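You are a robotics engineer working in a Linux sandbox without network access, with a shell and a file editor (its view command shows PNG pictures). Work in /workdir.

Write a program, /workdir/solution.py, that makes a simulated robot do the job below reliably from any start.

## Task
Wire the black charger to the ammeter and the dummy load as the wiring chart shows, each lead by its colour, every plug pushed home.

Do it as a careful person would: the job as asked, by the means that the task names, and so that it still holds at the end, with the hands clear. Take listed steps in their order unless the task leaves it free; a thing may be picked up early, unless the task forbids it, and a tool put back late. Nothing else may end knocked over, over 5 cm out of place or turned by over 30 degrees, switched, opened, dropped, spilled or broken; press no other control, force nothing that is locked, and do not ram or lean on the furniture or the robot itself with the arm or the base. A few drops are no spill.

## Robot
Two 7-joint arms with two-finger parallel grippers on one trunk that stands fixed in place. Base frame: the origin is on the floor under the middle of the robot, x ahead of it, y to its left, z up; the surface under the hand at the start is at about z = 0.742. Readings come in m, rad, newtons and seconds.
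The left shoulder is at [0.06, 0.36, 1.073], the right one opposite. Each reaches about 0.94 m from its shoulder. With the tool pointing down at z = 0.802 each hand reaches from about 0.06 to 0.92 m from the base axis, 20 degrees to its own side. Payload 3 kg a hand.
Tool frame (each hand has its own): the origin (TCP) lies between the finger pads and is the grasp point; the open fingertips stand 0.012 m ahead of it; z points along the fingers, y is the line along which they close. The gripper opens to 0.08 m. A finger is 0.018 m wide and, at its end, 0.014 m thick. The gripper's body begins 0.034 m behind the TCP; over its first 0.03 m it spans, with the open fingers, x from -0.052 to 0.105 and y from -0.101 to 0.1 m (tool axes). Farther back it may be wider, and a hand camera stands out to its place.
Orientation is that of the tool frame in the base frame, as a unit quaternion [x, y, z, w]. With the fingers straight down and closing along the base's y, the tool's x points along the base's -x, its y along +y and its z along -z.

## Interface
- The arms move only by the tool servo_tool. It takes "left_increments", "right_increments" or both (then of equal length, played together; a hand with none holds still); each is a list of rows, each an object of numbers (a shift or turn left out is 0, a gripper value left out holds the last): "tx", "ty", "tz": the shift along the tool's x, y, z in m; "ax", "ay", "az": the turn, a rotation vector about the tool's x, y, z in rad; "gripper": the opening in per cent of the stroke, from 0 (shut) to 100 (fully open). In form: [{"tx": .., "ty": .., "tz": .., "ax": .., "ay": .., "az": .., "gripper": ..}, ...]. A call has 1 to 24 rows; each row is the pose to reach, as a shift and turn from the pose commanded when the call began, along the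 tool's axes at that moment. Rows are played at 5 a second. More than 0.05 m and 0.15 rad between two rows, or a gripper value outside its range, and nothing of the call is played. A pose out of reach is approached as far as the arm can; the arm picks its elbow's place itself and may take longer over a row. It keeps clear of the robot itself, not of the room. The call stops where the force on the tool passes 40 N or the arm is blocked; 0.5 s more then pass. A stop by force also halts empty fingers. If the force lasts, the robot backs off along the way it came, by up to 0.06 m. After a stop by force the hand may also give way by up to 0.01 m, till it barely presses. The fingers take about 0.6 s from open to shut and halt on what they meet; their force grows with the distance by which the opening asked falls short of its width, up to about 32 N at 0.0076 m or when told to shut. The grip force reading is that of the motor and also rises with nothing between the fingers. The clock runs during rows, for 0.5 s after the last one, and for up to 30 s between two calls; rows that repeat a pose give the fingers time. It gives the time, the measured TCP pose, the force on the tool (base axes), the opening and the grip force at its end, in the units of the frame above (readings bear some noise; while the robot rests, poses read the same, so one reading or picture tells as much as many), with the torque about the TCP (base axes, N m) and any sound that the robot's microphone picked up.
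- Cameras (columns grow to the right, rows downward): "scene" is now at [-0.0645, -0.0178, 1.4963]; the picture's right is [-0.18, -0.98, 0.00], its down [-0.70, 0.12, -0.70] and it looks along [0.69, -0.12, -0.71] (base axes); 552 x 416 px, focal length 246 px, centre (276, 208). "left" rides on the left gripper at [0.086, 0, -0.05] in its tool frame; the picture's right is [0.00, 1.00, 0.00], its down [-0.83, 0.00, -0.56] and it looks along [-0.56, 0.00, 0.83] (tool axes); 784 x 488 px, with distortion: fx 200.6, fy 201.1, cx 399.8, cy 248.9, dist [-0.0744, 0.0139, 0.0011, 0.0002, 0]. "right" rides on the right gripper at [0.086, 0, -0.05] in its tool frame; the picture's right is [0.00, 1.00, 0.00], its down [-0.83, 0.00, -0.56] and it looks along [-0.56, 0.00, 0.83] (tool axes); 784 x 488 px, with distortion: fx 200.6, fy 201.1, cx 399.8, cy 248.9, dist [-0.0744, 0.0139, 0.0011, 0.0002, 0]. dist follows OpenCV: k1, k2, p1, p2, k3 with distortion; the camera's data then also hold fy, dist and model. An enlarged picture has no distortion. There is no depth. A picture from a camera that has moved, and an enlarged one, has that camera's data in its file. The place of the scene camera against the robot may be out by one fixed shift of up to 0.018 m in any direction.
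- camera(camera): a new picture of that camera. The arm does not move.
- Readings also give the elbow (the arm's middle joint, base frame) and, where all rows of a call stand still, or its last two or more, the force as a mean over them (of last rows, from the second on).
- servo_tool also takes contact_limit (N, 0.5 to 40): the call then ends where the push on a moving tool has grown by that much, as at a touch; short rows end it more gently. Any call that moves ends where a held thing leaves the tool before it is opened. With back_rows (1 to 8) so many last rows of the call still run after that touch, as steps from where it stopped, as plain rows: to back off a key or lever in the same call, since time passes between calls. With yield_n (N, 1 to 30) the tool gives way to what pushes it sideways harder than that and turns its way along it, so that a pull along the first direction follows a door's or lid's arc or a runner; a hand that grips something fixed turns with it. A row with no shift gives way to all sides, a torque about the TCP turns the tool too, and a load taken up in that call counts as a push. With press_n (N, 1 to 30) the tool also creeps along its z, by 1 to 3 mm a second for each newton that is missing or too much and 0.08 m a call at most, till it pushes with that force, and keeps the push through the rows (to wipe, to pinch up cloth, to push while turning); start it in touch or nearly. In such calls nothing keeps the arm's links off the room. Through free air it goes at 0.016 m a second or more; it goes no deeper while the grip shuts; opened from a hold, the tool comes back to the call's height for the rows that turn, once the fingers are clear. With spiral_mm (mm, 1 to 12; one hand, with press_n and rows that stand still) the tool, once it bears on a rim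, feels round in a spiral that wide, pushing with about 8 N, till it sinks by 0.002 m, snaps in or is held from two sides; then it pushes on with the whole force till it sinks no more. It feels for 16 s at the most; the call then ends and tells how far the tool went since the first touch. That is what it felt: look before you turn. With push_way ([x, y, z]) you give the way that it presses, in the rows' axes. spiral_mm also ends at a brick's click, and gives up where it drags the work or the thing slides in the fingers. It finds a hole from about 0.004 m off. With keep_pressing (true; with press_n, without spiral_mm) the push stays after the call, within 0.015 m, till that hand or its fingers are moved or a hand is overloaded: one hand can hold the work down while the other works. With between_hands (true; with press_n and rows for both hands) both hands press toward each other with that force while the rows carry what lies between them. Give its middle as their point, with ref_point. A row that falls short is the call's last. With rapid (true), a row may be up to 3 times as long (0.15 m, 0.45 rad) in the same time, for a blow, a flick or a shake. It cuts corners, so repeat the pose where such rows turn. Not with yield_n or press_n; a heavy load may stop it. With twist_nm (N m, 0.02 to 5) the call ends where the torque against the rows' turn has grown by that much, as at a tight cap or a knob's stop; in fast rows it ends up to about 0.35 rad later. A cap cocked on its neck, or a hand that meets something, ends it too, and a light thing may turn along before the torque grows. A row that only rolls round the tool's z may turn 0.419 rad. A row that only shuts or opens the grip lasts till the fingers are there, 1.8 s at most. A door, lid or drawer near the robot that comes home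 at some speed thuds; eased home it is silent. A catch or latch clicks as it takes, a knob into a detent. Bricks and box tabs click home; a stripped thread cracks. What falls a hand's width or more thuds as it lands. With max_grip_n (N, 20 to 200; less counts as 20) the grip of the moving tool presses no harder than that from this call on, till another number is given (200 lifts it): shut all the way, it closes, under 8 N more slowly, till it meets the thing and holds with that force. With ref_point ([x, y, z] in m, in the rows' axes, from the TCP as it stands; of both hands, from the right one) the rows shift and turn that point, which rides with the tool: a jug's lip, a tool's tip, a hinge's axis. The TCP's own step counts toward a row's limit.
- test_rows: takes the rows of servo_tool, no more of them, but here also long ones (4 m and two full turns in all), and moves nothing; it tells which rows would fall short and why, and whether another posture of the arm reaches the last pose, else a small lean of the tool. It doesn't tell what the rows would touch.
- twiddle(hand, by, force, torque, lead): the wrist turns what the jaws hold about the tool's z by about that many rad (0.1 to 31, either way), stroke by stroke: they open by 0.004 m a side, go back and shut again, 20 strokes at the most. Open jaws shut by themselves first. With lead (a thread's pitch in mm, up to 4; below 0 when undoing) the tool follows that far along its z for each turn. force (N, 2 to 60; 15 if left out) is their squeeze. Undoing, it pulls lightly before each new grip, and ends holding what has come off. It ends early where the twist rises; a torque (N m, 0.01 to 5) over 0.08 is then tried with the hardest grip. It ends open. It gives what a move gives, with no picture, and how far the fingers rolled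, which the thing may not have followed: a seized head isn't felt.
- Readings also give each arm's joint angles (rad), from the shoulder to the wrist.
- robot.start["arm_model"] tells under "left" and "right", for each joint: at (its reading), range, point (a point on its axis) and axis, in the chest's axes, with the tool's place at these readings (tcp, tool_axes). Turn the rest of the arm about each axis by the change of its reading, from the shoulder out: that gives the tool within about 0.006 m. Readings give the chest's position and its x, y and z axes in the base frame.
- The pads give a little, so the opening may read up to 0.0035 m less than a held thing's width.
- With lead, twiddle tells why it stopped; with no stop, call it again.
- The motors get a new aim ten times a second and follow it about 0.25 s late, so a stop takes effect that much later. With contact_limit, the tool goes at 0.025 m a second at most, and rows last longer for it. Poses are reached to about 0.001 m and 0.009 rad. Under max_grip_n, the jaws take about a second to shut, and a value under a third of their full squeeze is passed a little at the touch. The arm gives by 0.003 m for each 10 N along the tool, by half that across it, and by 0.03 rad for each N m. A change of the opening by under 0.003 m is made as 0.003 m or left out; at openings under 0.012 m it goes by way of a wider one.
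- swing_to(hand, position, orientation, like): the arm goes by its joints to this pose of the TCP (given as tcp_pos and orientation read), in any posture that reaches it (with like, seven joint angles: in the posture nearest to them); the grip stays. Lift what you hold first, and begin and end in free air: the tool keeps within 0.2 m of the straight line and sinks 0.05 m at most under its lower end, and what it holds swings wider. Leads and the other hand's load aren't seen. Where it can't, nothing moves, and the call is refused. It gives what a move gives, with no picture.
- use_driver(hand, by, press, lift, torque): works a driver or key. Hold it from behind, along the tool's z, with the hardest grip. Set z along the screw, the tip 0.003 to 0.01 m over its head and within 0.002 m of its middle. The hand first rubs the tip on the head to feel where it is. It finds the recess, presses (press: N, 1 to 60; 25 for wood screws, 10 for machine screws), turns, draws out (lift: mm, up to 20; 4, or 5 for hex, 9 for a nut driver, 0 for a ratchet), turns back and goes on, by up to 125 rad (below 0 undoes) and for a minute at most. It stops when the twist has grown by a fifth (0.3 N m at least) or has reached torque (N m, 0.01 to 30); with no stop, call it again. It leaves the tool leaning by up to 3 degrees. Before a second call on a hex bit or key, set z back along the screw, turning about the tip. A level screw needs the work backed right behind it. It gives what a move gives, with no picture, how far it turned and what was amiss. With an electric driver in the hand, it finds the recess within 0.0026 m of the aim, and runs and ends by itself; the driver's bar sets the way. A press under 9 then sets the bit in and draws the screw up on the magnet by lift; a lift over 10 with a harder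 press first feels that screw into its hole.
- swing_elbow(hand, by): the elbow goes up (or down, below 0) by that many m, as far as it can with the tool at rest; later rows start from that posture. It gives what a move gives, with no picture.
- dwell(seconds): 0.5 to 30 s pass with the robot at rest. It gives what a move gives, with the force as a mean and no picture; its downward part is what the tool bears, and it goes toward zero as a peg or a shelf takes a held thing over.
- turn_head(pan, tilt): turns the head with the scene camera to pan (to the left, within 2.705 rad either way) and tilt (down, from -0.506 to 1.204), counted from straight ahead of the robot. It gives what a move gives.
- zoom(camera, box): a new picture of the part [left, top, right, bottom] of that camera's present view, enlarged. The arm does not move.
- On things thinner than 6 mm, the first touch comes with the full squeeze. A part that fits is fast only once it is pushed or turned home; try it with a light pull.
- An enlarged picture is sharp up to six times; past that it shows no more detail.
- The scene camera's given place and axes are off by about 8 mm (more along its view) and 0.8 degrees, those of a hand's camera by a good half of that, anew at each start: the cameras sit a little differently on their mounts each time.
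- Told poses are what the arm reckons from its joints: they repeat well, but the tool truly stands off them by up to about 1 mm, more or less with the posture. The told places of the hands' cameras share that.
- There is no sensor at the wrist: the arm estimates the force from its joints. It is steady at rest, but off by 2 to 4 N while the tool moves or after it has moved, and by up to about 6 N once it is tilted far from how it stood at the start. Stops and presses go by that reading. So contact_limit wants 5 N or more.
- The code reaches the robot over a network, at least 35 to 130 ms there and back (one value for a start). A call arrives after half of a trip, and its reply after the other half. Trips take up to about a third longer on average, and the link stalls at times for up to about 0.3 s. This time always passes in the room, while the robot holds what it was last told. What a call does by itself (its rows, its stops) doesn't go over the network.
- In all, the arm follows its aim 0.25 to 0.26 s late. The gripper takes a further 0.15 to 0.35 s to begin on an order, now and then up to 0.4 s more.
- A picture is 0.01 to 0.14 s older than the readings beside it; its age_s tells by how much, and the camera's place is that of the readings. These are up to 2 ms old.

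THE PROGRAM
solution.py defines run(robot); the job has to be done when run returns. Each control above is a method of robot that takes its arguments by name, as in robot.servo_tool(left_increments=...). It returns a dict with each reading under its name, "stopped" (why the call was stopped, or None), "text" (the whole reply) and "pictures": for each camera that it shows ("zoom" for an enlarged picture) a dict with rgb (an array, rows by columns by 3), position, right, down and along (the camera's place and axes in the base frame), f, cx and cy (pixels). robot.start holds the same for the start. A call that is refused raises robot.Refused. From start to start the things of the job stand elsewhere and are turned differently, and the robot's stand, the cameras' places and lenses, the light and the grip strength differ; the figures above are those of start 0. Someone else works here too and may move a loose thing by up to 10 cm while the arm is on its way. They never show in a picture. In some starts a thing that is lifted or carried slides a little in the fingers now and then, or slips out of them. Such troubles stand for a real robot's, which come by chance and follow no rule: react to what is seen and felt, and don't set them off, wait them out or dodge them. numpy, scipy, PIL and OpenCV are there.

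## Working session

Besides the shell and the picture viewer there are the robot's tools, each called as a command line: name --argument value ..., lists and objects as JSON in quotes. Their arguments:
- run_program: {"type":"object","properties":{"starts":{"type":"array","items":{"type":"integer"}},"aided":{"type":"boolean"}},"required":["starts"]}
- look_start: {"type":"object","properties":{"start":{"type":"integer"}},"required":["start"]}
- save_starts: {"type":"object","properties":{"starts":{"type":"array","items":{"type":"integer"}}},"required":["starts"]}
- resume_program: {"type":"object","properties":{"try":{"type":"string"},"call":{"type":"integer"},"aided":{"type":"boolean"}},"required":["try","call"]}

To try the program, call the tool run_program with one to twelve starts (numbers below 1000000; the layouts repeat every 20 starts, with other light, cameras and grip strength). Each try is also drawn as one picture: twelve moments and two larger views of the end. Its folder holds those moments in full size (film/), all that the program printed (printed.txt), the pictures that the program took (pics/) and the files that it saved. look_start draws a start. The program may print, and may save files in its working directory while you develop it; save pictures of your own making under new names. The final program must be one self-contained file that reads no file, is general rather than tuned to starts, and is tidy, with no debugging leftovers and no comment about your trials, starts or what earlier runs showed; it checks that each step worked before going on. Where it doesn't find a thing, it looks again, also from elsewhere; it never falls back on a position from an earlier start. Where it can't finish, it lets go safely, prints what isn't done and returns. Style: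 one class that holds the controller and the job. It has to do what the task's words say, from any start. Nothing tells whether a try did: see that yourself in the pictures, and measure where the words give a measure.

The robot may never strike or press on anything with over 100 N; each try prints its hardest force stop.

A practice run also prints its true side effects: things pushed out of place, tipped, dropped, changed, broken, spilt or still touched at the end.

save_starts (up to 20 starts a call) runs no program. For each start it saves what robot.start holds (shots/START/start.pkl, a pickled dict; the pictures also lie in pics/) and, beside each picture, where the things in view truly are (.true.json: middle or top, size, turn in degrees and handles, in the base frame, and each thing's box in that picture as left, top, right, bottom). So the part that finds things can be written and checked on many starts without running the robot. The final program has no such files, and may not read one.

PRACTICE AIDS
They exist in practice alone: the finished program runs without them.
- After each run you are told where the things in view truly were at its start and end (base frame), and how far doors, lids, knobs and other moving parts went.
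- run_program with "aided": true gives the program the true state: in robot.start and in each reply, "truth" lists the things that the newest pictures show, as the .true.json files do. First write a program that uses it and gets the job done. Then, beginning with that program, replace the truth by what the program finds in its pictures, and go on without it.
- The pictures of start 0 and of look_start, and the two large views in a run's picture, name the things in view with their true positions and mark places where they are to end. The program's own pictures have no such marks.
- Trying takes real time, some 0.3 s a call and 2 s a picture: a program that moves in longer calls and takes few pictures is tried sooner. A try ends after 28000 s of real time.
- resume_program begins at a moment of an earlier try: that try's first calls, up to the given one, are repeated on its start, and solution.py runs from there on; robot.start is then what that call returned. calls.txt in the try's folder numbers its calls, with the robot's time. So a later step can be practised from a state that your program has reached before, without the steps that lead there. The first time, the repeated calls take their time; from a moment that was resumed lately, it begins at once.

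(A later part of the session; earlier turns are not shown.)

View /workdir/pics/s.png

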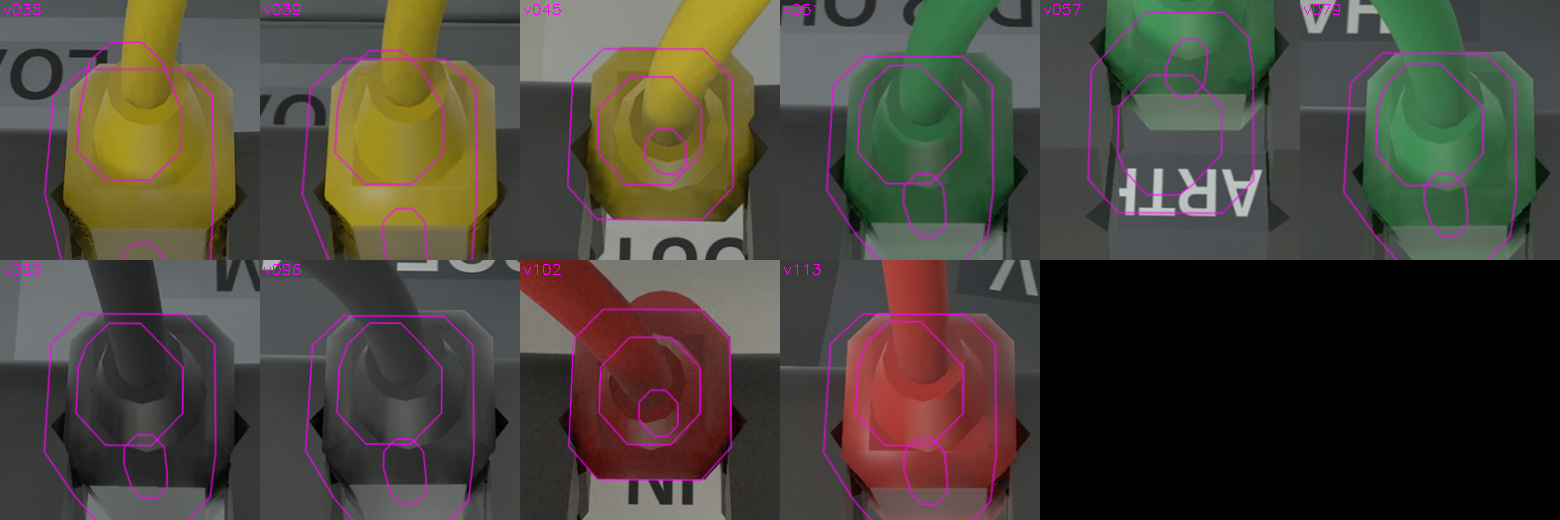

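```bash
cd /workdir; wc -l dev/p_*.py dev/tail_*.py; cat dev/p_head.py dev/p_motion.py
```

```text
   54 dev/p_head.py
  570 dev/p_job.py
  227 dev/p_motion.py
  488 dev/p_vision.py
   88 dev/tail_dev.py
   18 dev/tail_exp.py
    4 dev/tail_final.py
 1449 total
"""Wires the charger to the ammeter and the dummy load with four banana leads."""
from functools import lru_cache
from itertools import product
from types import SimpleNamespace as Rec

import cv2
import numpy as np
from scipy.optimize import least_squares
from scipy.spatial.transform import Rotation

rad = np.radians
UP = np.array([0.0, 0.0, 1.0])

TABLE = 0.742
SOCKET_HEIGHT = 0.042

# The wiring chart: every lead joins the two sockets of its own colour.
CHART = {
    "red": ("charger", "ammeter"),
    "yellow": ("ammeter", "load"),
    "black": ("charger", "load"),
    "green": ("charger", "load"),
}
# Width, depth and height of each case, and how far left of its middle the sockets sit.
DEVICES = {
    "charger": Rec(size=(0.150, 0.255, 0.089), sockets={"green": 0.044, "black": 0.0, "red": -0.044}),
    "ammeter": Rec(size=(0.106, 0.110, 0.112), sockets={"red": 0.024, "yellow": -0.024}),
    "load": Rec(size=(0.150, 0.130, 0.092), sockets={"yellow": 0.044, "green": 0.0, "black": -0.044}),
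}
RING_RADIUS = 0.0075
# How a thin cable shifts the red, green and blue of the bench behind it.
CABLE_TINT = {"red": (0.6, -0.6, -0.5), "yellow": (0.5, 0.3, -0.9), "green": (-0.9, 0.7, -0.3), "black": (-0.4, -0.4, -0.4)}

# A plug is measured from its shoulder, the face that meets the panel.
PIN, BODY, TAIL = 0.016, 0.030, 0.009
PLUG_HALF, CHAMFER = 0.0065, 0.0024
FLAT = PLUG_HALF - CHAMFER

HANDS = ("left", "right")
SIDE = {"left": 1, "right": -1}
SHOULDER = np.array([0.06, 0.36, 1.073])
FINGERS_DOWN = np.diag([-1.0, 1.0, -1.0])
EASY_POSTURE = [0.0, -0.6, 0.0, 2.6, 0.0, 1.1, 0.0]
GRIP_BACK = 0.022     # the tool's middle grips this far behind a plug's shoulder
GRIP_OPEN = 0.027     # opening with which the fingers go round a plug
LEAD_REACH = 0.40     # a plug is never laid farther than this from its seated twin
OPEN_GROUND = 0.12    # this far from the cases a plug can be gripped however it is turned
GIVE = 0.0003         # metres that the arm gives for a newton


class Setback(Exception):
    """A step didn't work; the job looks afresh and plans again."""


    """A pose is x, y, z of the tool, then its yaw, its tilt (fingers leaning forward, away from the
    hand's camera) and its roll about the forward direction."""

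    def __init__(self, robot):
        self.robot = robot
        self.reading = robot.start
        self.mount = {hand: np.zeros(6) for hand in HANDS}
        self.white = {hand: np.ones(3, np.float32) for hand in HANDS}
        self.mat_light = dict.fromkeys(HANDS, 150.0)
        self.nominal_at, self.nominal_axes, self.aim = {}, {}, {}
        for hand in HANDS:
            at, axes = self.tool(hand)
            view = self.view_of(hand, robot.start["pictures"][hand])
            self.nominal_at[hand] = axes.T @ (view.told_at - at)
            self.nominal_axes[hand] = axes.T @ view.told_axes
            self.aim[hand] = np.array([*at, np.arctan2(-axes[1, 0], -axes[0, 0]), 0.0, 0.0])
        self.places = {}
        self.loose, self.stuck = [], []
        self.seated = set()
        self.failures = []
        self.watcher = "right"
        self.mirages = []
        self.bench = None
        self.random = np.random.default_rng(0)

    # ------------------------------------------------------------------ arms

    def tool(self, hand):
        return np.array(self.reading[hand + "_tcp_pos"]), Rotation.from_quat(self.reading[hand + "_orientation"]).as_matrix()

    def opening(self, hand):
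        return self.reading[hand + "_gripper_width"]

    def force(self, hand):
        return np.array(self.reading[hand + "_force"])

    @staticmethod
    def axes_of(pose):
        return Rotation.from_euler("ZXY", [pose[3], pose[5], -pose[4]]).as_matrix() @ FINGERS_DOWN

    @staticmethod
    def shifted(pose, shift):
        return pose + np.append(shift, np.zeros(3))

    @staticmethod
    def raised(pose, z):
        return np.array([*pose[:2], z, *pose[3:]])

    @staticmethod
    def between(poses, step, turn):
        """The poses along a path, at most a step and a turn apart."""
        out = []
        for a, b in zip(poses, poses[1:]):
            count = int(max(1, np.ceil(np.linalg.norm((b - a)[:3]) / step), np.ceil(np.abs((b - a)[3:]).sum() / turn)))
            out += [a + (b - a) * k / count for k in range(1, count + 1)]
        return out

    def rows(self, hand, poses, **extra):
        at, axes = self.tool(hand)
        return [dict(zip(("tx", "ty", "tz", "ax", "ay", "az"),
                         map(float, [*(axes.T @ (pose[:3] - at)), *Rotation.from_matrix(axes.T @ self.axes_of(pose)).as_rotvec()])),
                     **extra) for pose in poses]

    def servo(self, hand, rows, **options):
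        self.reading = self.robot.servo_tool(**{hand + "_increments": rows}, **options)
        return self.reading["stopped"]

    def here(self, hand):
        """The measured pose, with its yaw counted on from the last one aimed at."""
        at, axes = self.tool(hand)
        yaw, roll, tilt = Rotation.from_matrix(axes @ FINGERS_DOWN).as_euler("ZXY")
        return np.array([*at, self.aim[hand][3] + self.wrap(yaw - self.aim[hand][3]), -tilt, roll])

    def move(self, hand, *path, step=0.04, opening=None, touch=None):
        """Goes through the poses. With touch (N) it ends at a contact and tells so; any other stop is a setback."""
        poses = self.between([self.here(hand), *path], step, 0.125)
        extra = {} if opening is None else {"gripper": opening / 0.08 * 100}
        options = {} if touch is None else {"contact_limit": touch}
        while poses:
            batch, poses = poses[:23], poses[23:]
            stopped = self.servo(hand, self.rows(hand, batch + batch[-1:] * (not poses), **extra), **options)
            self.aim[hand] = batch[len(batch) // 2]
            self.aim[hand] = self.here(hand)
            if stopped and touch and "force" in stopped:
                return True
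            if stopped:
                raise Setback(f"the {hand} arm {stopped}")
            if np.abs(self.aim[hand] - batch[-1])[:3].max() > 0.02 or np.abs(self.aim[hand] - batch[-1])[3:].max() > 0.1:
                raise Setback(f"the {hand} arm fell short of its aim")
        return False

    def settle(self, hand, pose):
        """Takes out the last millimetre of a move."""
        for _ in range(3):
            error = np.abs(self.here(hand) - pose)
            if error[:3].max() < 0.0006 and error[3:].max() < 0.01:
                break
            self.move(hand, pose)

    def grip(self, hand, opening):
        self.servo(hand, [{"gripper": opening / 0.08 * 100}] * 2)

    def feel_in(self, hand, way):
        """Feels for a hole along a direction of the base frame, with a light push."""
        self.servo(hand, [{}] * 5, press_n=11, push_way=(self.tool(hand)[1].T @ way).tolist(), spiral_mm=4)

    def lean(self, hand, push, rest):
        """Shifts the aim so that the arm's own give brings about a push. Unlike a press by force, this
        can't shove a loose case farther than a few millimetres. rest is the force reading in free air."""
        shift = self.tool(hand)[1].T @ (push - rest + self.force(hand)) * GIVE
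        self.servo(hand, [dict(zip(("tx", "ty", "tz"), map(float, shift)))] * 2)

    def ease(self, hand, rest):
        for _ in range(4):
            if np.linalg.norm(self.force(hand) - rest) > 4:
                self.lean(hand, np.zeros(3), rest)

    def snapped(self):
        return "snap" in self.reading["text"]

    def picture(self, hand):
        return self.view_of(hand, self.robot.camera(camera=hand)["pictures"][hand])

    def close_up(self, hand, points, margin):
        """An enlarged picture of the surroundings of some points."""
        at, axes = self.tool(hand)
        view = self.view_of(hand, self.robot.start["pictures"][hand])
        view.told_at, view.told_axes = at + axes @ self.nominal_at[hand], axes @ self.nominal_axes[hand]
        around = np.reshape(points, (-1, 1, 3)) + margin * np.vstack([np.eye(3), -np.eye(3)])
        pixels = self.project(view, around.reshape(-1, 3))
        size = np.array(view.rgb.shape[1::-1])
        half = size / 2 * np.clip((np.ptp(pixels, axis=0) / size).max(), 1 / 6, 0.6)
        middle = np.clip((pixels.min(0) + pixels.max(0)) / 2, half, size - half)
        box = [int(v) for v in (*np.ceil(middle - half), *np.floor(middle + half))]
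        return self.view_of(hand, self.robot.zoom(camera=hand, box=box)["pictures"]["zoom"])

    # ------------------------------------------------------------------ reach and clearance

    def stretch(self, hand, pose):
        """Distance from the shoulder to the wrist, and the wrist's bearing from the shoulder."""
        along = self.axes_of(pose)[:, 2]
        arm = pose[:3] - 0.207 * along - SHOULDER * [1, SIDE[hand], 1]
        return np.hypot(arm @ along, np.linalg.norm(np.cross(arm, along)) - 0.088), np.arctan2(arm[1], arm[0])

    def within_reach(self, hand, pose):
        """The pose with its yaw in the range of this hand's last joint, or None if it is out of reach."""
        length, bearing = self.stretch(hand, pose)
        middle = bearing - SIDE[hand] * rad(45)
        turn = self.wrap(pose[3] - middle)
        if length > 0.695 or abs(turn) > rad(152):
            return None
        return np.array([*pose[:3], middle + turn, *pose[4:]])

    def arm_follows(self, hand, path):
        poses = self.between([self.here(hand), *path], 1.0, 1.2)
        try:
            return "fall short" not in self.robot.test_rows(**{hand + "_increments": self.rows(hand, poses)})["text"]
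        except self.robot.Refused:
            return False

    @staticmethod
    @lru_cache(None)
    def hand_points(opening):
        """Points on the fingers, and on the rest of the hand and wrist, in the tool's frame."""
        def block(xs, ys, zs):
            return np.stack(np.meshgrid(xs, ys, zs), -1).reshape(-1, 3)

        span = np.linspace
        fingers = [block(span(-0.009, 0.009, 4), side * (opening / 2 + np.array(ys)), [z]) for side in (-1, 1)
                   for z, ys in ((0.012, (0, 0.007, 0.014)), (0.005, (0, 0.014)), (-0.002, (0, 0.015)), (-0.01, (0, 0.018)),
                                 (-0.018, (0.006, 0.022)), (-0.026, (0.006, 0.026)))]
        palm = block(span(-0.019, 0.019, 5), span(-0.101, 0.101, 35), [-0.034])
        flanks = [block([-x, x], span(-0.101, 0.101, 21), [z]) for x, z in ((0.019, -0.044), (0.019, -0.054), (0.02, -0.064), (0.025, -0.08), (0.032, -0.1))]
        back = block(span(-0.052, -0.022, 7), span(-0.025, 0.025, 7), [-0.045, -0.06, -0.08])
        camera = [block([x], span(-0.018, 0.018, 5), [z]) for x, z in ((0.1, -0.054), (0.106, -0.064), (0.088, -0.06), (0.075, -0.068))]
        angles = span(0, 2 * np.pi, 20, endpoint=False)
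        wrist = [np.stack([r * np.cos(angles), r * np.sin(angles), np.full(20, z)], 1) for r, z in ((0.046, -0.1), (0.05, -0.15), (0.06, -0.2))]
        return np.vstack(fingers), np.vstack([palm, *flanks, back, *camera, *wrist])

    def free_sockets(self, colour=None):
        return [(device, c) for c in CHART for device in CHART[c] if (device, c) not in self.seated and colour in (None, c)]

    def seated_plug(self, device, colour):
        return Rec(colour=colour, at=self.socket(device, colour), yaw=self.places[device][3])

    def clearance(self, pose, opening, ignore=(), seated=None):
        """The hand's least distance from the cases, the plugs and (fingers apart) the bench."""
        axes = self.axes_of(pose)
        fingers, rest = (pose[:3] + part @ axes.T for part in self.hand_points(opening))
        points = np.vstack([fingers, rest])
        least = min([rest[:, 2].min() - TABLE] + [self.case_distance(device, points).min() for device in self.places])
        points = points[points[:, 2] < TABLE + SOCKET_HEIGHT + 0.03]
        plugs = [self.seated_plug(*key) for key in (self.seated if seated is None else seated)]
        for plug in plugs + [p for p in self.loose if not any(p is other for other in ignore)]:
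            if len(points) and np.linalg.norm(plug.at - pose[:3]) < 0.18:
                ahead = self.heading(plug.yaw)
                for middle, half in ((-BODY / 2, (BODY / 2, PLUG_HALF, PLUG_HALF)), (-0.0125, (0.028, 0.003, 0.003))):
                    least = min(least, self.box_distance(points, plug.at + middle * ahead, plug.yaw, np.array(half)).min())
        return least

    def route(self, hand, start, goal, opening, ignore=()):
        """Poses that lead from start to goal: up, across at the lowest free height, and down."""
        for height in (0.075, 0.10, 0.13, 0.17):
            a, b = (self.raised(pose, max(pose[2], TABLE + height)) for pose in (start, goal))
            if all(self.clearance(pose, opening, ignore) > 0.012 for pose in self.between([a, b], 0.02, 0.15)[:-1]):
                break
        return [a, b, goal]

    def travel(self, hand, goal, opening=None, step=0.04):
        """Takes a hand to a pose, with the other hand out of its way."""
        self.park(HANDS[1 - HANDS.index(hand)])
        width = round(max(self.opening(hand), opening or 0), 3)
        self.move(hand, *self.route(hand, self.here(hand), goal, width), opening=opening, step=step)

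    def park(self, hand):
        """Takes a hand to its own side and unwinds the arm there."""
        goal = np.array([0.36, SIDE[hand] * 0.52, 1.05, 0, 0, 0])
        now = self.here(hand)
        if np.abs(now - goal).max() > 0.02:
            self.move(hand, self.raised(now, max(now[2], TABLE + 0.15)), goal, step=0.048)
        if self.wound_up(hand):
            self.reading = self.robot.swing_to(hand=hand, position=goal[:3].tolist(), orientation=[0, 1, 0, 0], like=EASY_POSTURE)

    def wound_up(self, hand):
        joints = np.abs(self.reading[hand + "_joint angles"])
        return max(joints[0] / 1.9, joints[2] / 1.5, joints[4] / 1.2) > 1
```

```bash
cd /workdir; sed -n 1,420p dev/p_vision.py
```

```text
    # ------------------------------------------------------------------ pictures

    def view_of(self, hand, picture):
        """A hand camera's picture with the pose that the arm tells for it."""
        axes = np.stack([picture[k] for k in ("right", "down", "along")], 1)
        return Rec(hand=hand, rgb=np.asarray(picture["rgb"], np.float32),
                   told_at=np.array(picture["position"], float), told_axes=Rotation.from_matrix(axes).as_matrix(),
                   focal=np.array([picture["f"], picture.get("fy", picture["f"])]),
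                   centre=np.array([picture["cx"], picture["cy"]]),
                   dist=np.array(picture.get("dist", np.zeros(5)), float), opening=self.opening(hand))

    def eye(self, view, mount=None):
        """Place and axes of the camera, corrected by the measured error of its mount."""
        mount = self.mount[view.hand] if mount is None else mount
        return (view.told_at + view.told_axes @ mount[:3],
                view.told_axes @ Rotation.from_rotvec(mount[3:]).as_matrix())

    def project(self, view, points, mount=None):
        at, axes = self.eye(view, mount)
        q = (np.asarray(points, float) - at) @ axes
        depth = np.maximum(q[..., 2], 0.25 * np.hypot(q[..., 0], q[..., 1]) + 1e-6)
        x, y = q[..., 0] / depth, q[..., 1] / depth
        k1, k2, p1, p2, k3 = view.dist
        r2 = x * x + y * y
        gain = 1 + r2 * (k1 + r2 * (k2 + r2 * k3))
        u = x * gain + 2 * p1 * x * y + p2 * (r2 + 2 * x * x)
        v = y * gain + p1 * (r2 + 2 * y * y) + 2 * p2 * x * y
        return np.stack([u, v], -1) * view.focal + view.centre - 0.5

    def point_at_height(self, view, pixel, z):
        at, axes = self.eye(view)
        flat = (np.asarray(pixel, float) + 0.5 - view.centre) / view.focal
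        x, y = cv2.undistortPointsIter(flat.reshape(1, 1, 2), np.eye(3), view.dist, None, None, (3, 50, 1e-9))[0, 0]
        ray = axes @ [x, y, 1.0]
        return at + ray * (z - at[2]) / min(ray[2], -1e-3)

    def tool_in(self, view):
        """The tool's pose at the moment of a picture."""
        axes = view.told_axes @ self.nominal_axes[view.hand].T
        return view.told_at - axes @ self.nominal_at[view.hand], axes

    def standing_things(self, view):
        """Mask of the pixels that the cases and the seated plugs cover."""
        solids = []
        for device, place in self.places.items():
            width, depth, height = DEVICES[device].size
            corners = np.stack(np.meshgrid([0, depth], np.linspace(-width / 2, width / 2, 4), [0, height]), -1).reshape(-1, 3)
            solids.append(np.append(place[:2], TABLE) + corners @ self.plug_axes(place[3]).T)
        for plug in (self.seated_plug(*key) for key in self.seated):
            solids.append(plug.at + (np.vstack(self.plug_solids()[:2]) * [1, 1.2, 1.2]) @ self.plug_axes(plug.yaw).T)
        return self.silhouettes(view, solids)

    def silhouettes(self, view, solids):
        mask = np.zeros(view.rgb.shape[:2], np.uint8)
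        for solid in solids:
            cv2.fillConvexPoly(mask, cv2.convexHull(np.round(self.project(view, solid)).astype(np.int32)), 1)
        return mask

    def own_parts(self, view):
        """Mask of the pixels that the hand's own fingers and body cover."""
        at, axes = self.tool_in(view)
        half = view.opening / 2
        parts = [[(x, y, -0.034) for x in (-0.02, 0.02) for y in np.linspace(-0.1, 0.1, 9)]
                 + [(0.03, y, -0.09) for y in (-0.1, 0, 0.1)]]
        for side in (-1, 1):
            parts.append([(x, side * (half + y), z) for x in (-0.011, 0.011) for y in (-0.001, 0.016) for z in (0.013, -0.012)])
            parts.append([(x, side * (half + y), z) for x in (-0.012, 0.012)
                          for y, z in ((0.004, -0.01), (0.017, -0.005), (0.004, -0.036), (0.03, -0.036))])
        return self.silhouettes(view, [at + np.array(part) @ axes.T for part in parts])

    def sample(self, view, points):
        """The colours in which a grid of points appears, and which of the points are in sight."""
        pixels = self.project(view, points).astype(np.float32)
        rgb = cv2.remap(view.rgb, pixels, None, cv2.INTER_LINEAR, borderMode=cv2.BORDER_REPLICATE)
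        hidden = cv2.remap(self.own_parts(view), pixels, None, cv2.INTER_NEAREST, borderValue=1)
        return rgb, hidden == 0

    def tint(self, view, rgb, colour):
        """How strongly each pixel has a lead's colour, from 0 to 1."""
        r, g, b = np.moveaxis(rgb * self.white[view.hand], -1, 0)
        total = r + g + b + 25
        if colour == "red":
            strength = (r - np.maximum(g, b) - 0.8 * np.abs(g - b)) / total / 0.32
        elif colour == "yellow":
            strength = (np.minimum(r, 1.15 * g) - b - 2 * np.maximum(r - 1.4 * g, 0) - 2 * np.maximum(g - r, 0)) / total / 0.32
        else:
            strength = (g - np.maximum(r, b)) / total / 0.2
        return np.clip(strength, 0, 1)

    def balance_white(self, view):
        """Takes the grey mat under the hand as neutral."""
        at, _ = self.eye(view)
        grid = np.stack(np.meshgrid(np.linspace(0.38, 0.58, 60), at[1] + np.linspace(-0.15, 0.15, 60), TABLE), -1)[:, :, 0]
        rgb, seen = self.sample(view, grid)
        mat = np.median(rgb[seen], axis=0)
        self.white[view.hand] = np.clip(mat.mean() / mat, 0.8, 1.25).astype(np.float32)
        self.mat_light[view.hand] = float(mat.mean())

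    # ------------------------------------------------------------------ devices

    @staticmethod
    def heading(yaw):
        return np.array([np.cos(yaw), np.sin(yaw), 0.0])

    def socket(self, device, colour, place=None):
        """Middle of a socket's mouth; a device's place is x, y, z of its panel's middle and its yaw."""
        place = self.places[device] if place is None else place
        return place[:3] + DEVICES[device].sockets[colour] * self.heading(place[3] + np.pi / 2)

    def ring_blobs(self, view, colour):
        """Points at socket height where a patch of about a ring's size and colour shows."""
        mask = (self.tint(view, cv2.GaussianBlur(view.rgb, (0, 0), 0.6), colour) > 0.4) & (self.own_parts(view) == 0)
        _, _, stats, centres = cv2.connectedComponentsWithStats(mask.astype(np.uint8))
        points = []
        for (_, _, width, _, area), centre in zip(stats[1:], centres[1:]):
            point = self.point_at_height(view, centre, TABLE + SOCKET_HEIGHT)
            across = np.linalg.norm(self.point_at_height(view, centre + [width, 0], point[2]) - point)
            if area >= 4 and 0.008 < across < 0.026 and 0.4 < point[0] < 1.0 and abs(point[1]) < 0.65:
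                points.append(point)
        return points

    def find_ring(self, view, near, yaw, reach):
        """The best concentric pattern on a panel near a point: its middle and how clean it is (0 to 1)."""
        step = 0.0002 if reach < 0.006 else 0.0003
        side = self.heading(yaw + np.pi / 2)
        edge = int(0.0098 / step)
        ticks = np.arange(-int(reach / step) - edge, int(reach / step) + edge + 1) * step
        rgb, seen = self.sample(view, near + ticks[None, :, None] * side + ticks[:, None, None] * UP)
        rgb = np.sqrt(rgb)
        radius = np.hypot(*np.mgrid[-edge:edge + 1, -edge:edge + 1]) * step

        def sums(image, kernel):
            return cv2.filter2D(image, -1, kernel.astype(np.float32))[edge:-edge, edge:-edge]

        disc = radius < 0.0098
        mean_part = (sums(rgb, disc) ** 2).sum(-1) / disc.sum()
        spread = sums((rgb ** 2).sum(-1), disc) - mean_part
        bounds = (0, 0.0021, 0.0031, RING_RADIUS, 0.0098)
        zones = [(radius >= a) & (radius < b) for a, b in zip(bounds, bounds[1:])]
        explained = sum((sums(rgb, zone) ** 2).sum(-1) / zone.sum() for zone in zones) - mean_part
        score = explained / (spread + 0.01 * disc.sum())
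        score[sums((~seen).astype(np.float32), radius < RING_RADIUS) > 0.5] = 0
        row, col = np.unravel_index(score.argmax(), score.shape)
        if min(row, col) == 0 or max(row, col) == len(score) - 1:
            return near, 0.0

        def peak(a, b, c):
            return 0.5 * (a - c) / min(a - 2 * b + c, -1e-9)

        middle = (len(score) - 1) / 2
        across = col - middle + peak(*score[row, col - 1:col + 2])
        up = row - middle + peak(*score[row - 1:row + 2, col])
        return near + step * (across * side + up * UP), float(score[row, col])

    def spot_device(self, view, device):
        """A device's place from the pattern of its coloured rings, or None."""
        sockets = DEVICES[device].sockets
        first, second = [c for c in sockets if c != "black"]
        best, best_score = None, 0.4
        for a in self.ring_blobs(view, first):
            for b in self.ring_blobs(view, second):
                yaw = np.arctan2(b[0] - a[0], a[1] - b[1])
                if abs(np.linalg.norm(a - b) - (sockets[first] - sockets[second])) > 0.007 or abs(yaw) > rad(45):
                    continue
                middle = (a + b) / 2 - (sockets[first] + sockets[second]) / 2 * self.heading(yaw + np.pi / 2)
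                place = np.append(middle, yaw)
                score = min(self.find_ring(view, self.socket(device, c, place), yaw, 0.005)[1] for c in (first, second))
                if score > best_score:
                    best, best_score = place, score
        return best

    # ------------------------------------------------------------------ plugs

    @staticmethod
    def plug_solids():
        """Corner points of a plug's body, tail and pin, with x along the pin."""
        def section(x, half, flat):
            return [(x, s * a, t * b) for s in (-1, 1) for t in (-1, 1) for a, b in ((half, flat), (flat, half))]

        body = (section(0, FLAT, FLAT) + section(-CHAMFER, PLUG_HALF, FLAT)
                + section(CHAMFER - BODY, PLUG_HALF, FLAT) + section(-BODY, FLAT, FLAT))
        tail = section(-BODY, 0.004, 0.0017) + section(-BODY - TAIL, 0.0026, 0.0011)
        pin = section(0, 0.002, 0.0008) + section(PIN, 0.002, 0.0008)
        return np.array(body), np.array(tail), np.array(pin)

    def outline_distance(self, view, solid, pixels):
        """How many pixels outside the outline of a convex solid each pixel lies (negative inside)."""
        corners = self.project(view, solid)
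        hull = corners[cv2.convexHull(corners.astype(np.float32), returnPoints=False)[:, 0]]
        edges = np.roll(hull, -1, 0) - hull
        normals = np.stack([edges[:, 1], -edges[:, 0]], 1) / (np.linalg.norm(edges, axis=1, keepdims=True) + 1e-9)
        return (pixels @ normals.T - (hull * normals).sum(1)).max(1)

    def fit_plug(self, view, colour, at, yaw):
        """Fits the outline of a lying plug to a picture, leaving out what other leads hide. The plug that it
        gives has a doubt: the share of it that doesn't match."""
        solids = self.plug_solids()
        start, spread = np.array([*at[:2], yaw]), np.array([0.005, 0.005, 0.3])
        free = self.own_parts(view) == 0
        plug = Rec(colour=colour, at=np.array([*at[:2], TABLE + PLUG_HALF]), yaw=yaw, doubt=1.0, sure=False)
        ground = self.ground_light(view, plug)
        scale = view.focal[0] / max((at - self.eye(view)[0]) @ self.eye(view)[1][:, 2], 0.02)
        z = np.zeros(3)

        def outside(z, solid, pixels):
            x = start + z * spread
            return self.outline_distance(view, [x[0], x[1], TABLE + PLUG_HALF] + solid @ self.plug_axes(x[2]).T, pixels)

        for blur in (0.0015, 0.0005):
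            corners = self.project(view, plug.at + np.vstack(solids) @ self.plug_axes(plug.yaw).T)
            low = np.maximum(corners.min(0) - 0.01 * scale, 0).astype(int)
            high = np.minimum(corners.max(0) + 0.01 * scale, np.array(free.shape[::-1]) - 1).astype(int)
            if (high - low).min() < 6:
                return plug
            soft = max(blur * scale, 0.6)
            layers = self.own_and_other(view, view.rgb[low[1]:high[1], low[0]:high[0]], colour, ground)
            stride = max(1, int(0.0008 * scale))
            pixels = np.stack(np.meshgrid(np.arange(low[0], high[0], stride), np.arange(low[1], high[1], stride)), -1).reshape(-1, 2)
            body, tail, pin, cable = (outside(z, solid, pixels) / scale for solid in (*solids, solids[1] * [1, 1.5, 1.5] - [TAIL + 0.002, 0, 0]))
            near = np.minimum(body, tail)
            keep = (near < 0.0015 + 3 * blur) & ((np.minimum(pin, cable) > 0) | (near < 0)) & free[pixels[:, 1], pixels[:, 0]]
            if (near[keep] < 0).sum() < max(0.4 * (near < 0).sum(), 12):
                return plug
            pixels = pixels[keep]
            shown, other = (cv2.GaussianBlur(layer, (0, 0), max(soft - 0.5, 0.3))[::stride, ::stride].reshape(-1)[keep] for layer in layers)
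            weight = np.clip(1 - 2 * other, 0, 1)

            def cover(z):
                return 0.5 - 0.5 * np.tanh(np.minimum(outside(z, solids[0], pixels), outside(z, solids[1], pixels)) / soft * 0.8)

            def residual(z):
                return np.append((cover(z) - shown) * weight * 30 / np.sqrt(len(shown)), 0.3 * z)

            z = least_squares(residual, z + 1e-3, jac=self.slope(residual), max_nfev=12).x
            plug.at[:2], plug.yaw = start[:2] + z[:2] * spread[:2], self.wrap(start[2] + z[2] * spread[2])
        covered = cover(z)
        plug.doubt = float((np.abs(covered - shown) @ weight + 0.4 * covered @ (1 - weight)) / (covered.sum() + 1e-6))
        return plug

    @staticmethod
    def slope(function, step=0.01):
        """Jacobian of a function by forward differences of a fixed size."""
        def jacobian(z):
            here = function(z)
            return np.stack([(function(z + step * e) - here) / step for e in np.eye(len(z))], 1)
        return jacobian

    def likeness(self, view, rgb, colour, ground):
        """Like tint, but black too, which is judged against the brightness of the ground around it."""
        if colour != "black":
            return np.clip((self.tint(view, rgb, colour) - 0.15) / 0.7, 0, 1)
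        light = (rgb * self.white[view.hand]).max(-1)
        coloured = np.max([self.tint(view, rgb, c) for c in CHART if c != "black"], 0)
        return (np.clip((0.62 - light / (ground + 1)) / 0.24, 0, 1) * np.clip(2 - 4 * coloured, 0, 1)).astype(np.float32)

    def own_and_other(self, view, rgb, colour, ground):
        """How far pixels have one lead's colour, and how far they have that of another lead instead."""
        shown = {c: self.likeness(view, rgb, c, ground) for c in CHART}
        own = shown.pop(colour)
        return own, np.maximum(np.max(list(shown.values()), 0) - own, 0)

    @staticmethod
    def plug_axes(yaw, pitch=0.0):
        return Rotation.from_euler("ZY", [yaw, -pitch]).as_matrix()

    def along(self, plug, back):
        """The point of a plug's axis that lies so far behind its shoulder."""
        return plug.at - np.multiply.outer(back, self.heading(plug.yaw))

    def middle(self, plug):
        return self.along(plug, BODY / 2)

    def top_view(self, views, middle, half):
        """The bench seen from straight above, a millimetre to a cell; later views take the place of earlier ones.
        For each cell it holds the likeness to each lead's colour, and how far anything covers the bench."""
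        xs, ys = (middle[k] + np.arange(-half[k], half[k], 0.001) for k in (0, 1))
        grid = np.stack(np.meshgrid(xs, ys, TABLE + 0.005, indexing="ij"), -1)[:, :, 0]
        rgb, seen = self.sample(views[0], grid)
        for view in views[1:]:
            sharper, within = self.sample(view, grid)
            rgb[within] = sharper[within]
        seen &= cv2.remap(self.standing_things(views[0]), self.project(views[0], grid).astype(np.float32), None, cv2.INTER_NEAREST) == 0
        light = cv2.GaussianBlur((rgb * self.white[views[0].hand]).max(-1), (0, 0), 1.5)
        ground = cv2.morphologyEx(light, cv2.MORPH_CLOSE, cv2.getStructuringElement(cv2.MORPH_ELLIPSE, (29, 29)))
        shown = {colour: self.likeness(views[0], rgb, colour, ground) * seen for colour in CHART}
        bare = seen & (ground > 0.35 * np.median(ground[seen]))
        clutter = np.where(bare, np.minimum(2 * np.max(list(shown.values()), 0), 1), 0.5)
        return Rec(views=views, corner=grid[0, 0], rgb=rgb, seen=seen, shown=shown, clutter=clutter)

    def clutter(self, points):
        """How far cables or other things cover some points of the bench, from 0 to 1."""
        cells = np.clip(np.round((points - self.bench.corner)[..., :2] * 1000).astype(int), 0, np.array(self.bench.clutter.shape) - 1)
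        return self.bench.clutter[cells[..., 0], cells[..., 1]]

    def follow_cable(self, view, colour, start, yaw):
        """The direction, near a yaw, in which a thin line of a colour leaves a point, and how clear it is (0 to 1)."""
        angles, lengths = np.meshgrid(yaw + rad(np.arange(-72, 73, 3)), np.linspace(0.006, 0.03, 13))
        along = np.stack([np.cos(angles), np.sin(angles), 0 * angles], -1)
        (left, _), (line, seen), (right, _) = (self.sample(view, start + lengths[..., None] * along + aside * np.cross(UP, along))
                                               for aside in (-0.005, 0, 0.005))
        way = self.white[view.hand] * CABLE_TINT[colour]
        ridge = np.minimum((line - left) @ way, (line - right) @ way)
        strength = np.clip(ridge / (0.2 * np.median(left + right) / 2 + 3), 0, 1) * seen
        loose = cv2.dilate(strength, np.ones((1, 5))).mean(0)
        return angles[0, np.argmax(loose + strength.mean(0))], float(loose.max())

    def has_cable(self, view, plug):
        return self.follow_cable(view, plug.colour, self.along(plug, BODY + TAIL) - 0.003 * UP, plug.yaw + np.pi)[1]

    def trace_cable(self, plug):
        """Points of a plug's cable, every 2 cm from its tail on, as far as it shows clearly."""
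        points, yaw = [self.along(plug, BODY + TAIL) - 0.003 * UP], plug.yaw + np.pi
        for _ in range(6):
            yaw, clear = self.follow_cable(self.best_view(points[-1]), plug.colour, points[-1], yaw)
            if clear < 0.5:
                break
            points.append(points[-1] + 0.02 * self.heading(yaw))
        return points[1:]

    def best_view(self, point):
        """The sharpest of the top view's pictures that shows a point with its surroundings."""
        around = point + 0.05 * np.array([[(1, 0, 0), (0, 1, 0), (-1, 0, 0), (0, -1, 0)]])
        return next((view for view in self.bench.views[:0:-1] if self.sample(view, around)[1].all()), self.bench.views[0])

    def has_ends(self, view, plug):
        """How much more of the plug's colour shows at its tail than at its pin, from -1 to 1."""
        beyond, across = np.meshgrid(np.linspace(0.003, 0.008, 6), [-0.002, 0, 0.002])
        spots = np.vstack([beyond + 0.002, -BODY - beyond])[..., None] * [1, 0, 0] + np.vstack([across] * 2)[..., None] * [0, 1, 0]
        rgb = self.sample(view, plug.at + spots @ self.plug_axes(plug.yaw).T)[0]
        shown = self.likeness(view, rgb, plug.colour, self.ground_light(view, plug))
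        return float(shown[3:].mean() - shown[:3].mean())

    def surroundings(self, view, plug):
        along, across = np.meshgrid(np.linspace(-0.045, 0.02, 14), [-0.02, -0.016, -0.012, 0.012, 0.016, 0.02])
        points = plug.at + along[..., None] * self.heading(plug.yaw) + across[..., None] * self.heading(plug.yaw + np.pi / 2)
        return self.sample(view, points)[0] * self.white[view.hand]

    def ground_light(self, view, plug):
        return np.percentile(self.surroundings(view, plug).max(-1), 65)

    def on_bench(self, view, plug):
        """The share of a plug's surroundings that has the bench's pale, even colour."""
        rgb = self.surroundings(view, plug)
        pale = (np.ptp(rgb, axis=-1) < 0.25 * rgb.max(-1)) & (rgb.max(-1) > 0.45 * self.mat_light[view.hand])
        return float(pale.mean())

    def find_plugs(self, colour):
        """Whatever looks like a plug of a colour in the top view, the least doubtful first."""
        own = self.bench.shown[colour]
        other = np.max([layer for c, layer in self.bench.shown.items() if c != colour], 0)
        shown = np.maximum(own, other * np.clip(2.5 * cv2.blur(own, (13, 13)), 0, 0.8))
        core = cv2.blur(shown, (9, 9))
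        peaks = (core > 0.65) & (core >= cv2.dilate(core, np.ones((9, 9))))
        count, _, _, centres = cv2.connectedComponentsWithStats(cv2.dilate(peaks.astype(np.uint8), np.ones((3, 3))))
        found, tried = [], []
        for score, row, col, yaw in sorted((self.match_plug(shown, col, row) for col, row in centres[1:count]), reverse=True):
            centre = self.bench.corner + np.array([row, col, 0]) * 0.001
            if score < 0.35 or len(tried) == 8 or any(np.linalg.norm(centre - point) < 0.011 for point in tried):
                continue
            tried.append(centre)
            view = self.best_view(centre)
            plugs = [self.fit_plug(view, colour, centre + BODY / 2 * self.heading(a), a) for a in (yaw, yaw + np.pi)]
            for plug in plugs:
                plug.doubt += (0.15 * (1 - self.has_cable(view, plug)) + 0.15 * (1 - self.has_ends(view, plug))
                               + max(0.65 - self.on_bench(view, plug), 0))
            found.append(min(plugs, key=lambda p: p.doubt))
        return sorted(found, key=lambda p: p.doubt)

    @staticmethod
    def match_plug(shown, col, row):
        """Best place and yaw of a plug's body near a cell of a top view in millimetres, with its score."""
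        along, across = np.meshgrid(np.arange(-34, 35), np.arange(-23, 24), indexing="ij")
        a, b = along[10:-10, 8:-8], np.abs(across[10:-10, 8:-8])
        inside = (np.abs(a) <= 13) & (b <= 5)
        outside = ((b >= 11) & (np.abs(a) <= 18)) | ((np.abs(a) >= 20) & (b >= 5) & (b <= 8))
        kernel = (inside / inside.sum() - outside / outside.sum()).astype(np.float32)
        best = (-1.0, row, col, 0.0)
        for yaw in rad(np.arange(0, 180, 7.5)):
            c, s = np.cos(yaw), np.sin(yaw)
            turned = cv2.remap(shown, (col + s * along + c * across).astype(np.float32),
                               (row + c * along - s * across).astype(np.float32), cv2.INTER_LINEAR)
            _, score, _, (j, i) = cv2.minMaxLoc(cv2.matchTemplate(turned, kernel, cv2.TM_CCORR))
            best = max(best, (score, row + c * (i - 10) - s * (j - 8), col + s * (i - 10) + c * (j - 8), yaw))
        return best

    def outline_edges(self, view, at, axes):
        """The edges that make up a plug's outline in a picture, as pairs of points in the plug's frame."""
        edges = []
        for solid, shortest in zip(self.plug_solids(), (0.002, 0.005, 0.005)):
            hull = solid[cv2.convexHull(self.project(view, at + solid @ axes.T).astype(np.float32), returnPoints=False)[:, 0]]
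            for a, b in zip(hull, np.roll(hull, -1, 0)):
                length = np.linalg.norm(b - a)
                cuts = np.linspace(a, b, int(length / 0.007) + 2)
                edges += list(zip(cuts, cuts[1:])) if length > shortest else []
        return np.array(edges)

    def edge_steps(self, view, edges, reach):
        """The step of colour across each of some straight edges, given for many trial poses as pairs of points."""
        ends = self.project(view, edges)
        line = ends[..., 1, :] - ends[..., 0, :]
        normals = line[..., None, ::-1] * [1, -1] / (np.linalg.norm(line, axis=-1)[..., None, None] + 1e-6)
        pixels = np.linspace(ends[..., 0, :], ends[..., 1, :], 6, axis=-2)[..., 1:-1, :]
        image = cv2.GaussianBlur(np.sqrt(view.rgb), (0, 0), 0.6 * reach)
        one, other = (cv2.remap(image, (pixels + side * reach * normals).reshape(len(edges), -1, 2).astype(np.float32), None,
                                cv2.INTER_LINEAR, borderMode=cv2.BORDER_REPLICATE) for side in (-1, 1))
        return np.linalg.norm((one - other).reshape(len(edges), -1, 4, 3).mean(2), axis=-1)

    def fit_edges(self, view, at, axes, edges, spread, tries=16000):
        """Shifts and turns a plug, within a spread along and about its own axes, till the given edges lie on
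        steps of colour in a sharp picture. Gives its place, its axes and the mean strength of the steps."""
        middle = np.array([-BODY / 2, 0, 0])
        eye, eye_axes = self.eye(view)
        lengths = np.linalg.norm(np.diff(self.project(view, at + edges @ axes.T), axis=1)[:, 0], axis=1)
        scale = view.focal[0] / ((at + axes @ middle - eye) @ eye_axes[:, 2])
        best = np.zeros((1, 6))
        for share, stray, gap in ((1, 1, 0.0005), (0.25, 0.15, 0.0004), (0.2, 0.08, 0.0003), (0.12, 0.04, 0.0002), (0.1, 0.02, 0.00015)):
            count = int(share * tries)
            moves = best[self.random.integers(len(best), size=count)] + stray * self.random.uniform(-1, 1, (count, 6)) * spread
            turns = axes @ Rotation.from_rotvec(moves[:, 3:]).as_matrix()
            places = at + (middle + moves[:, :3]) @ axes.T
```

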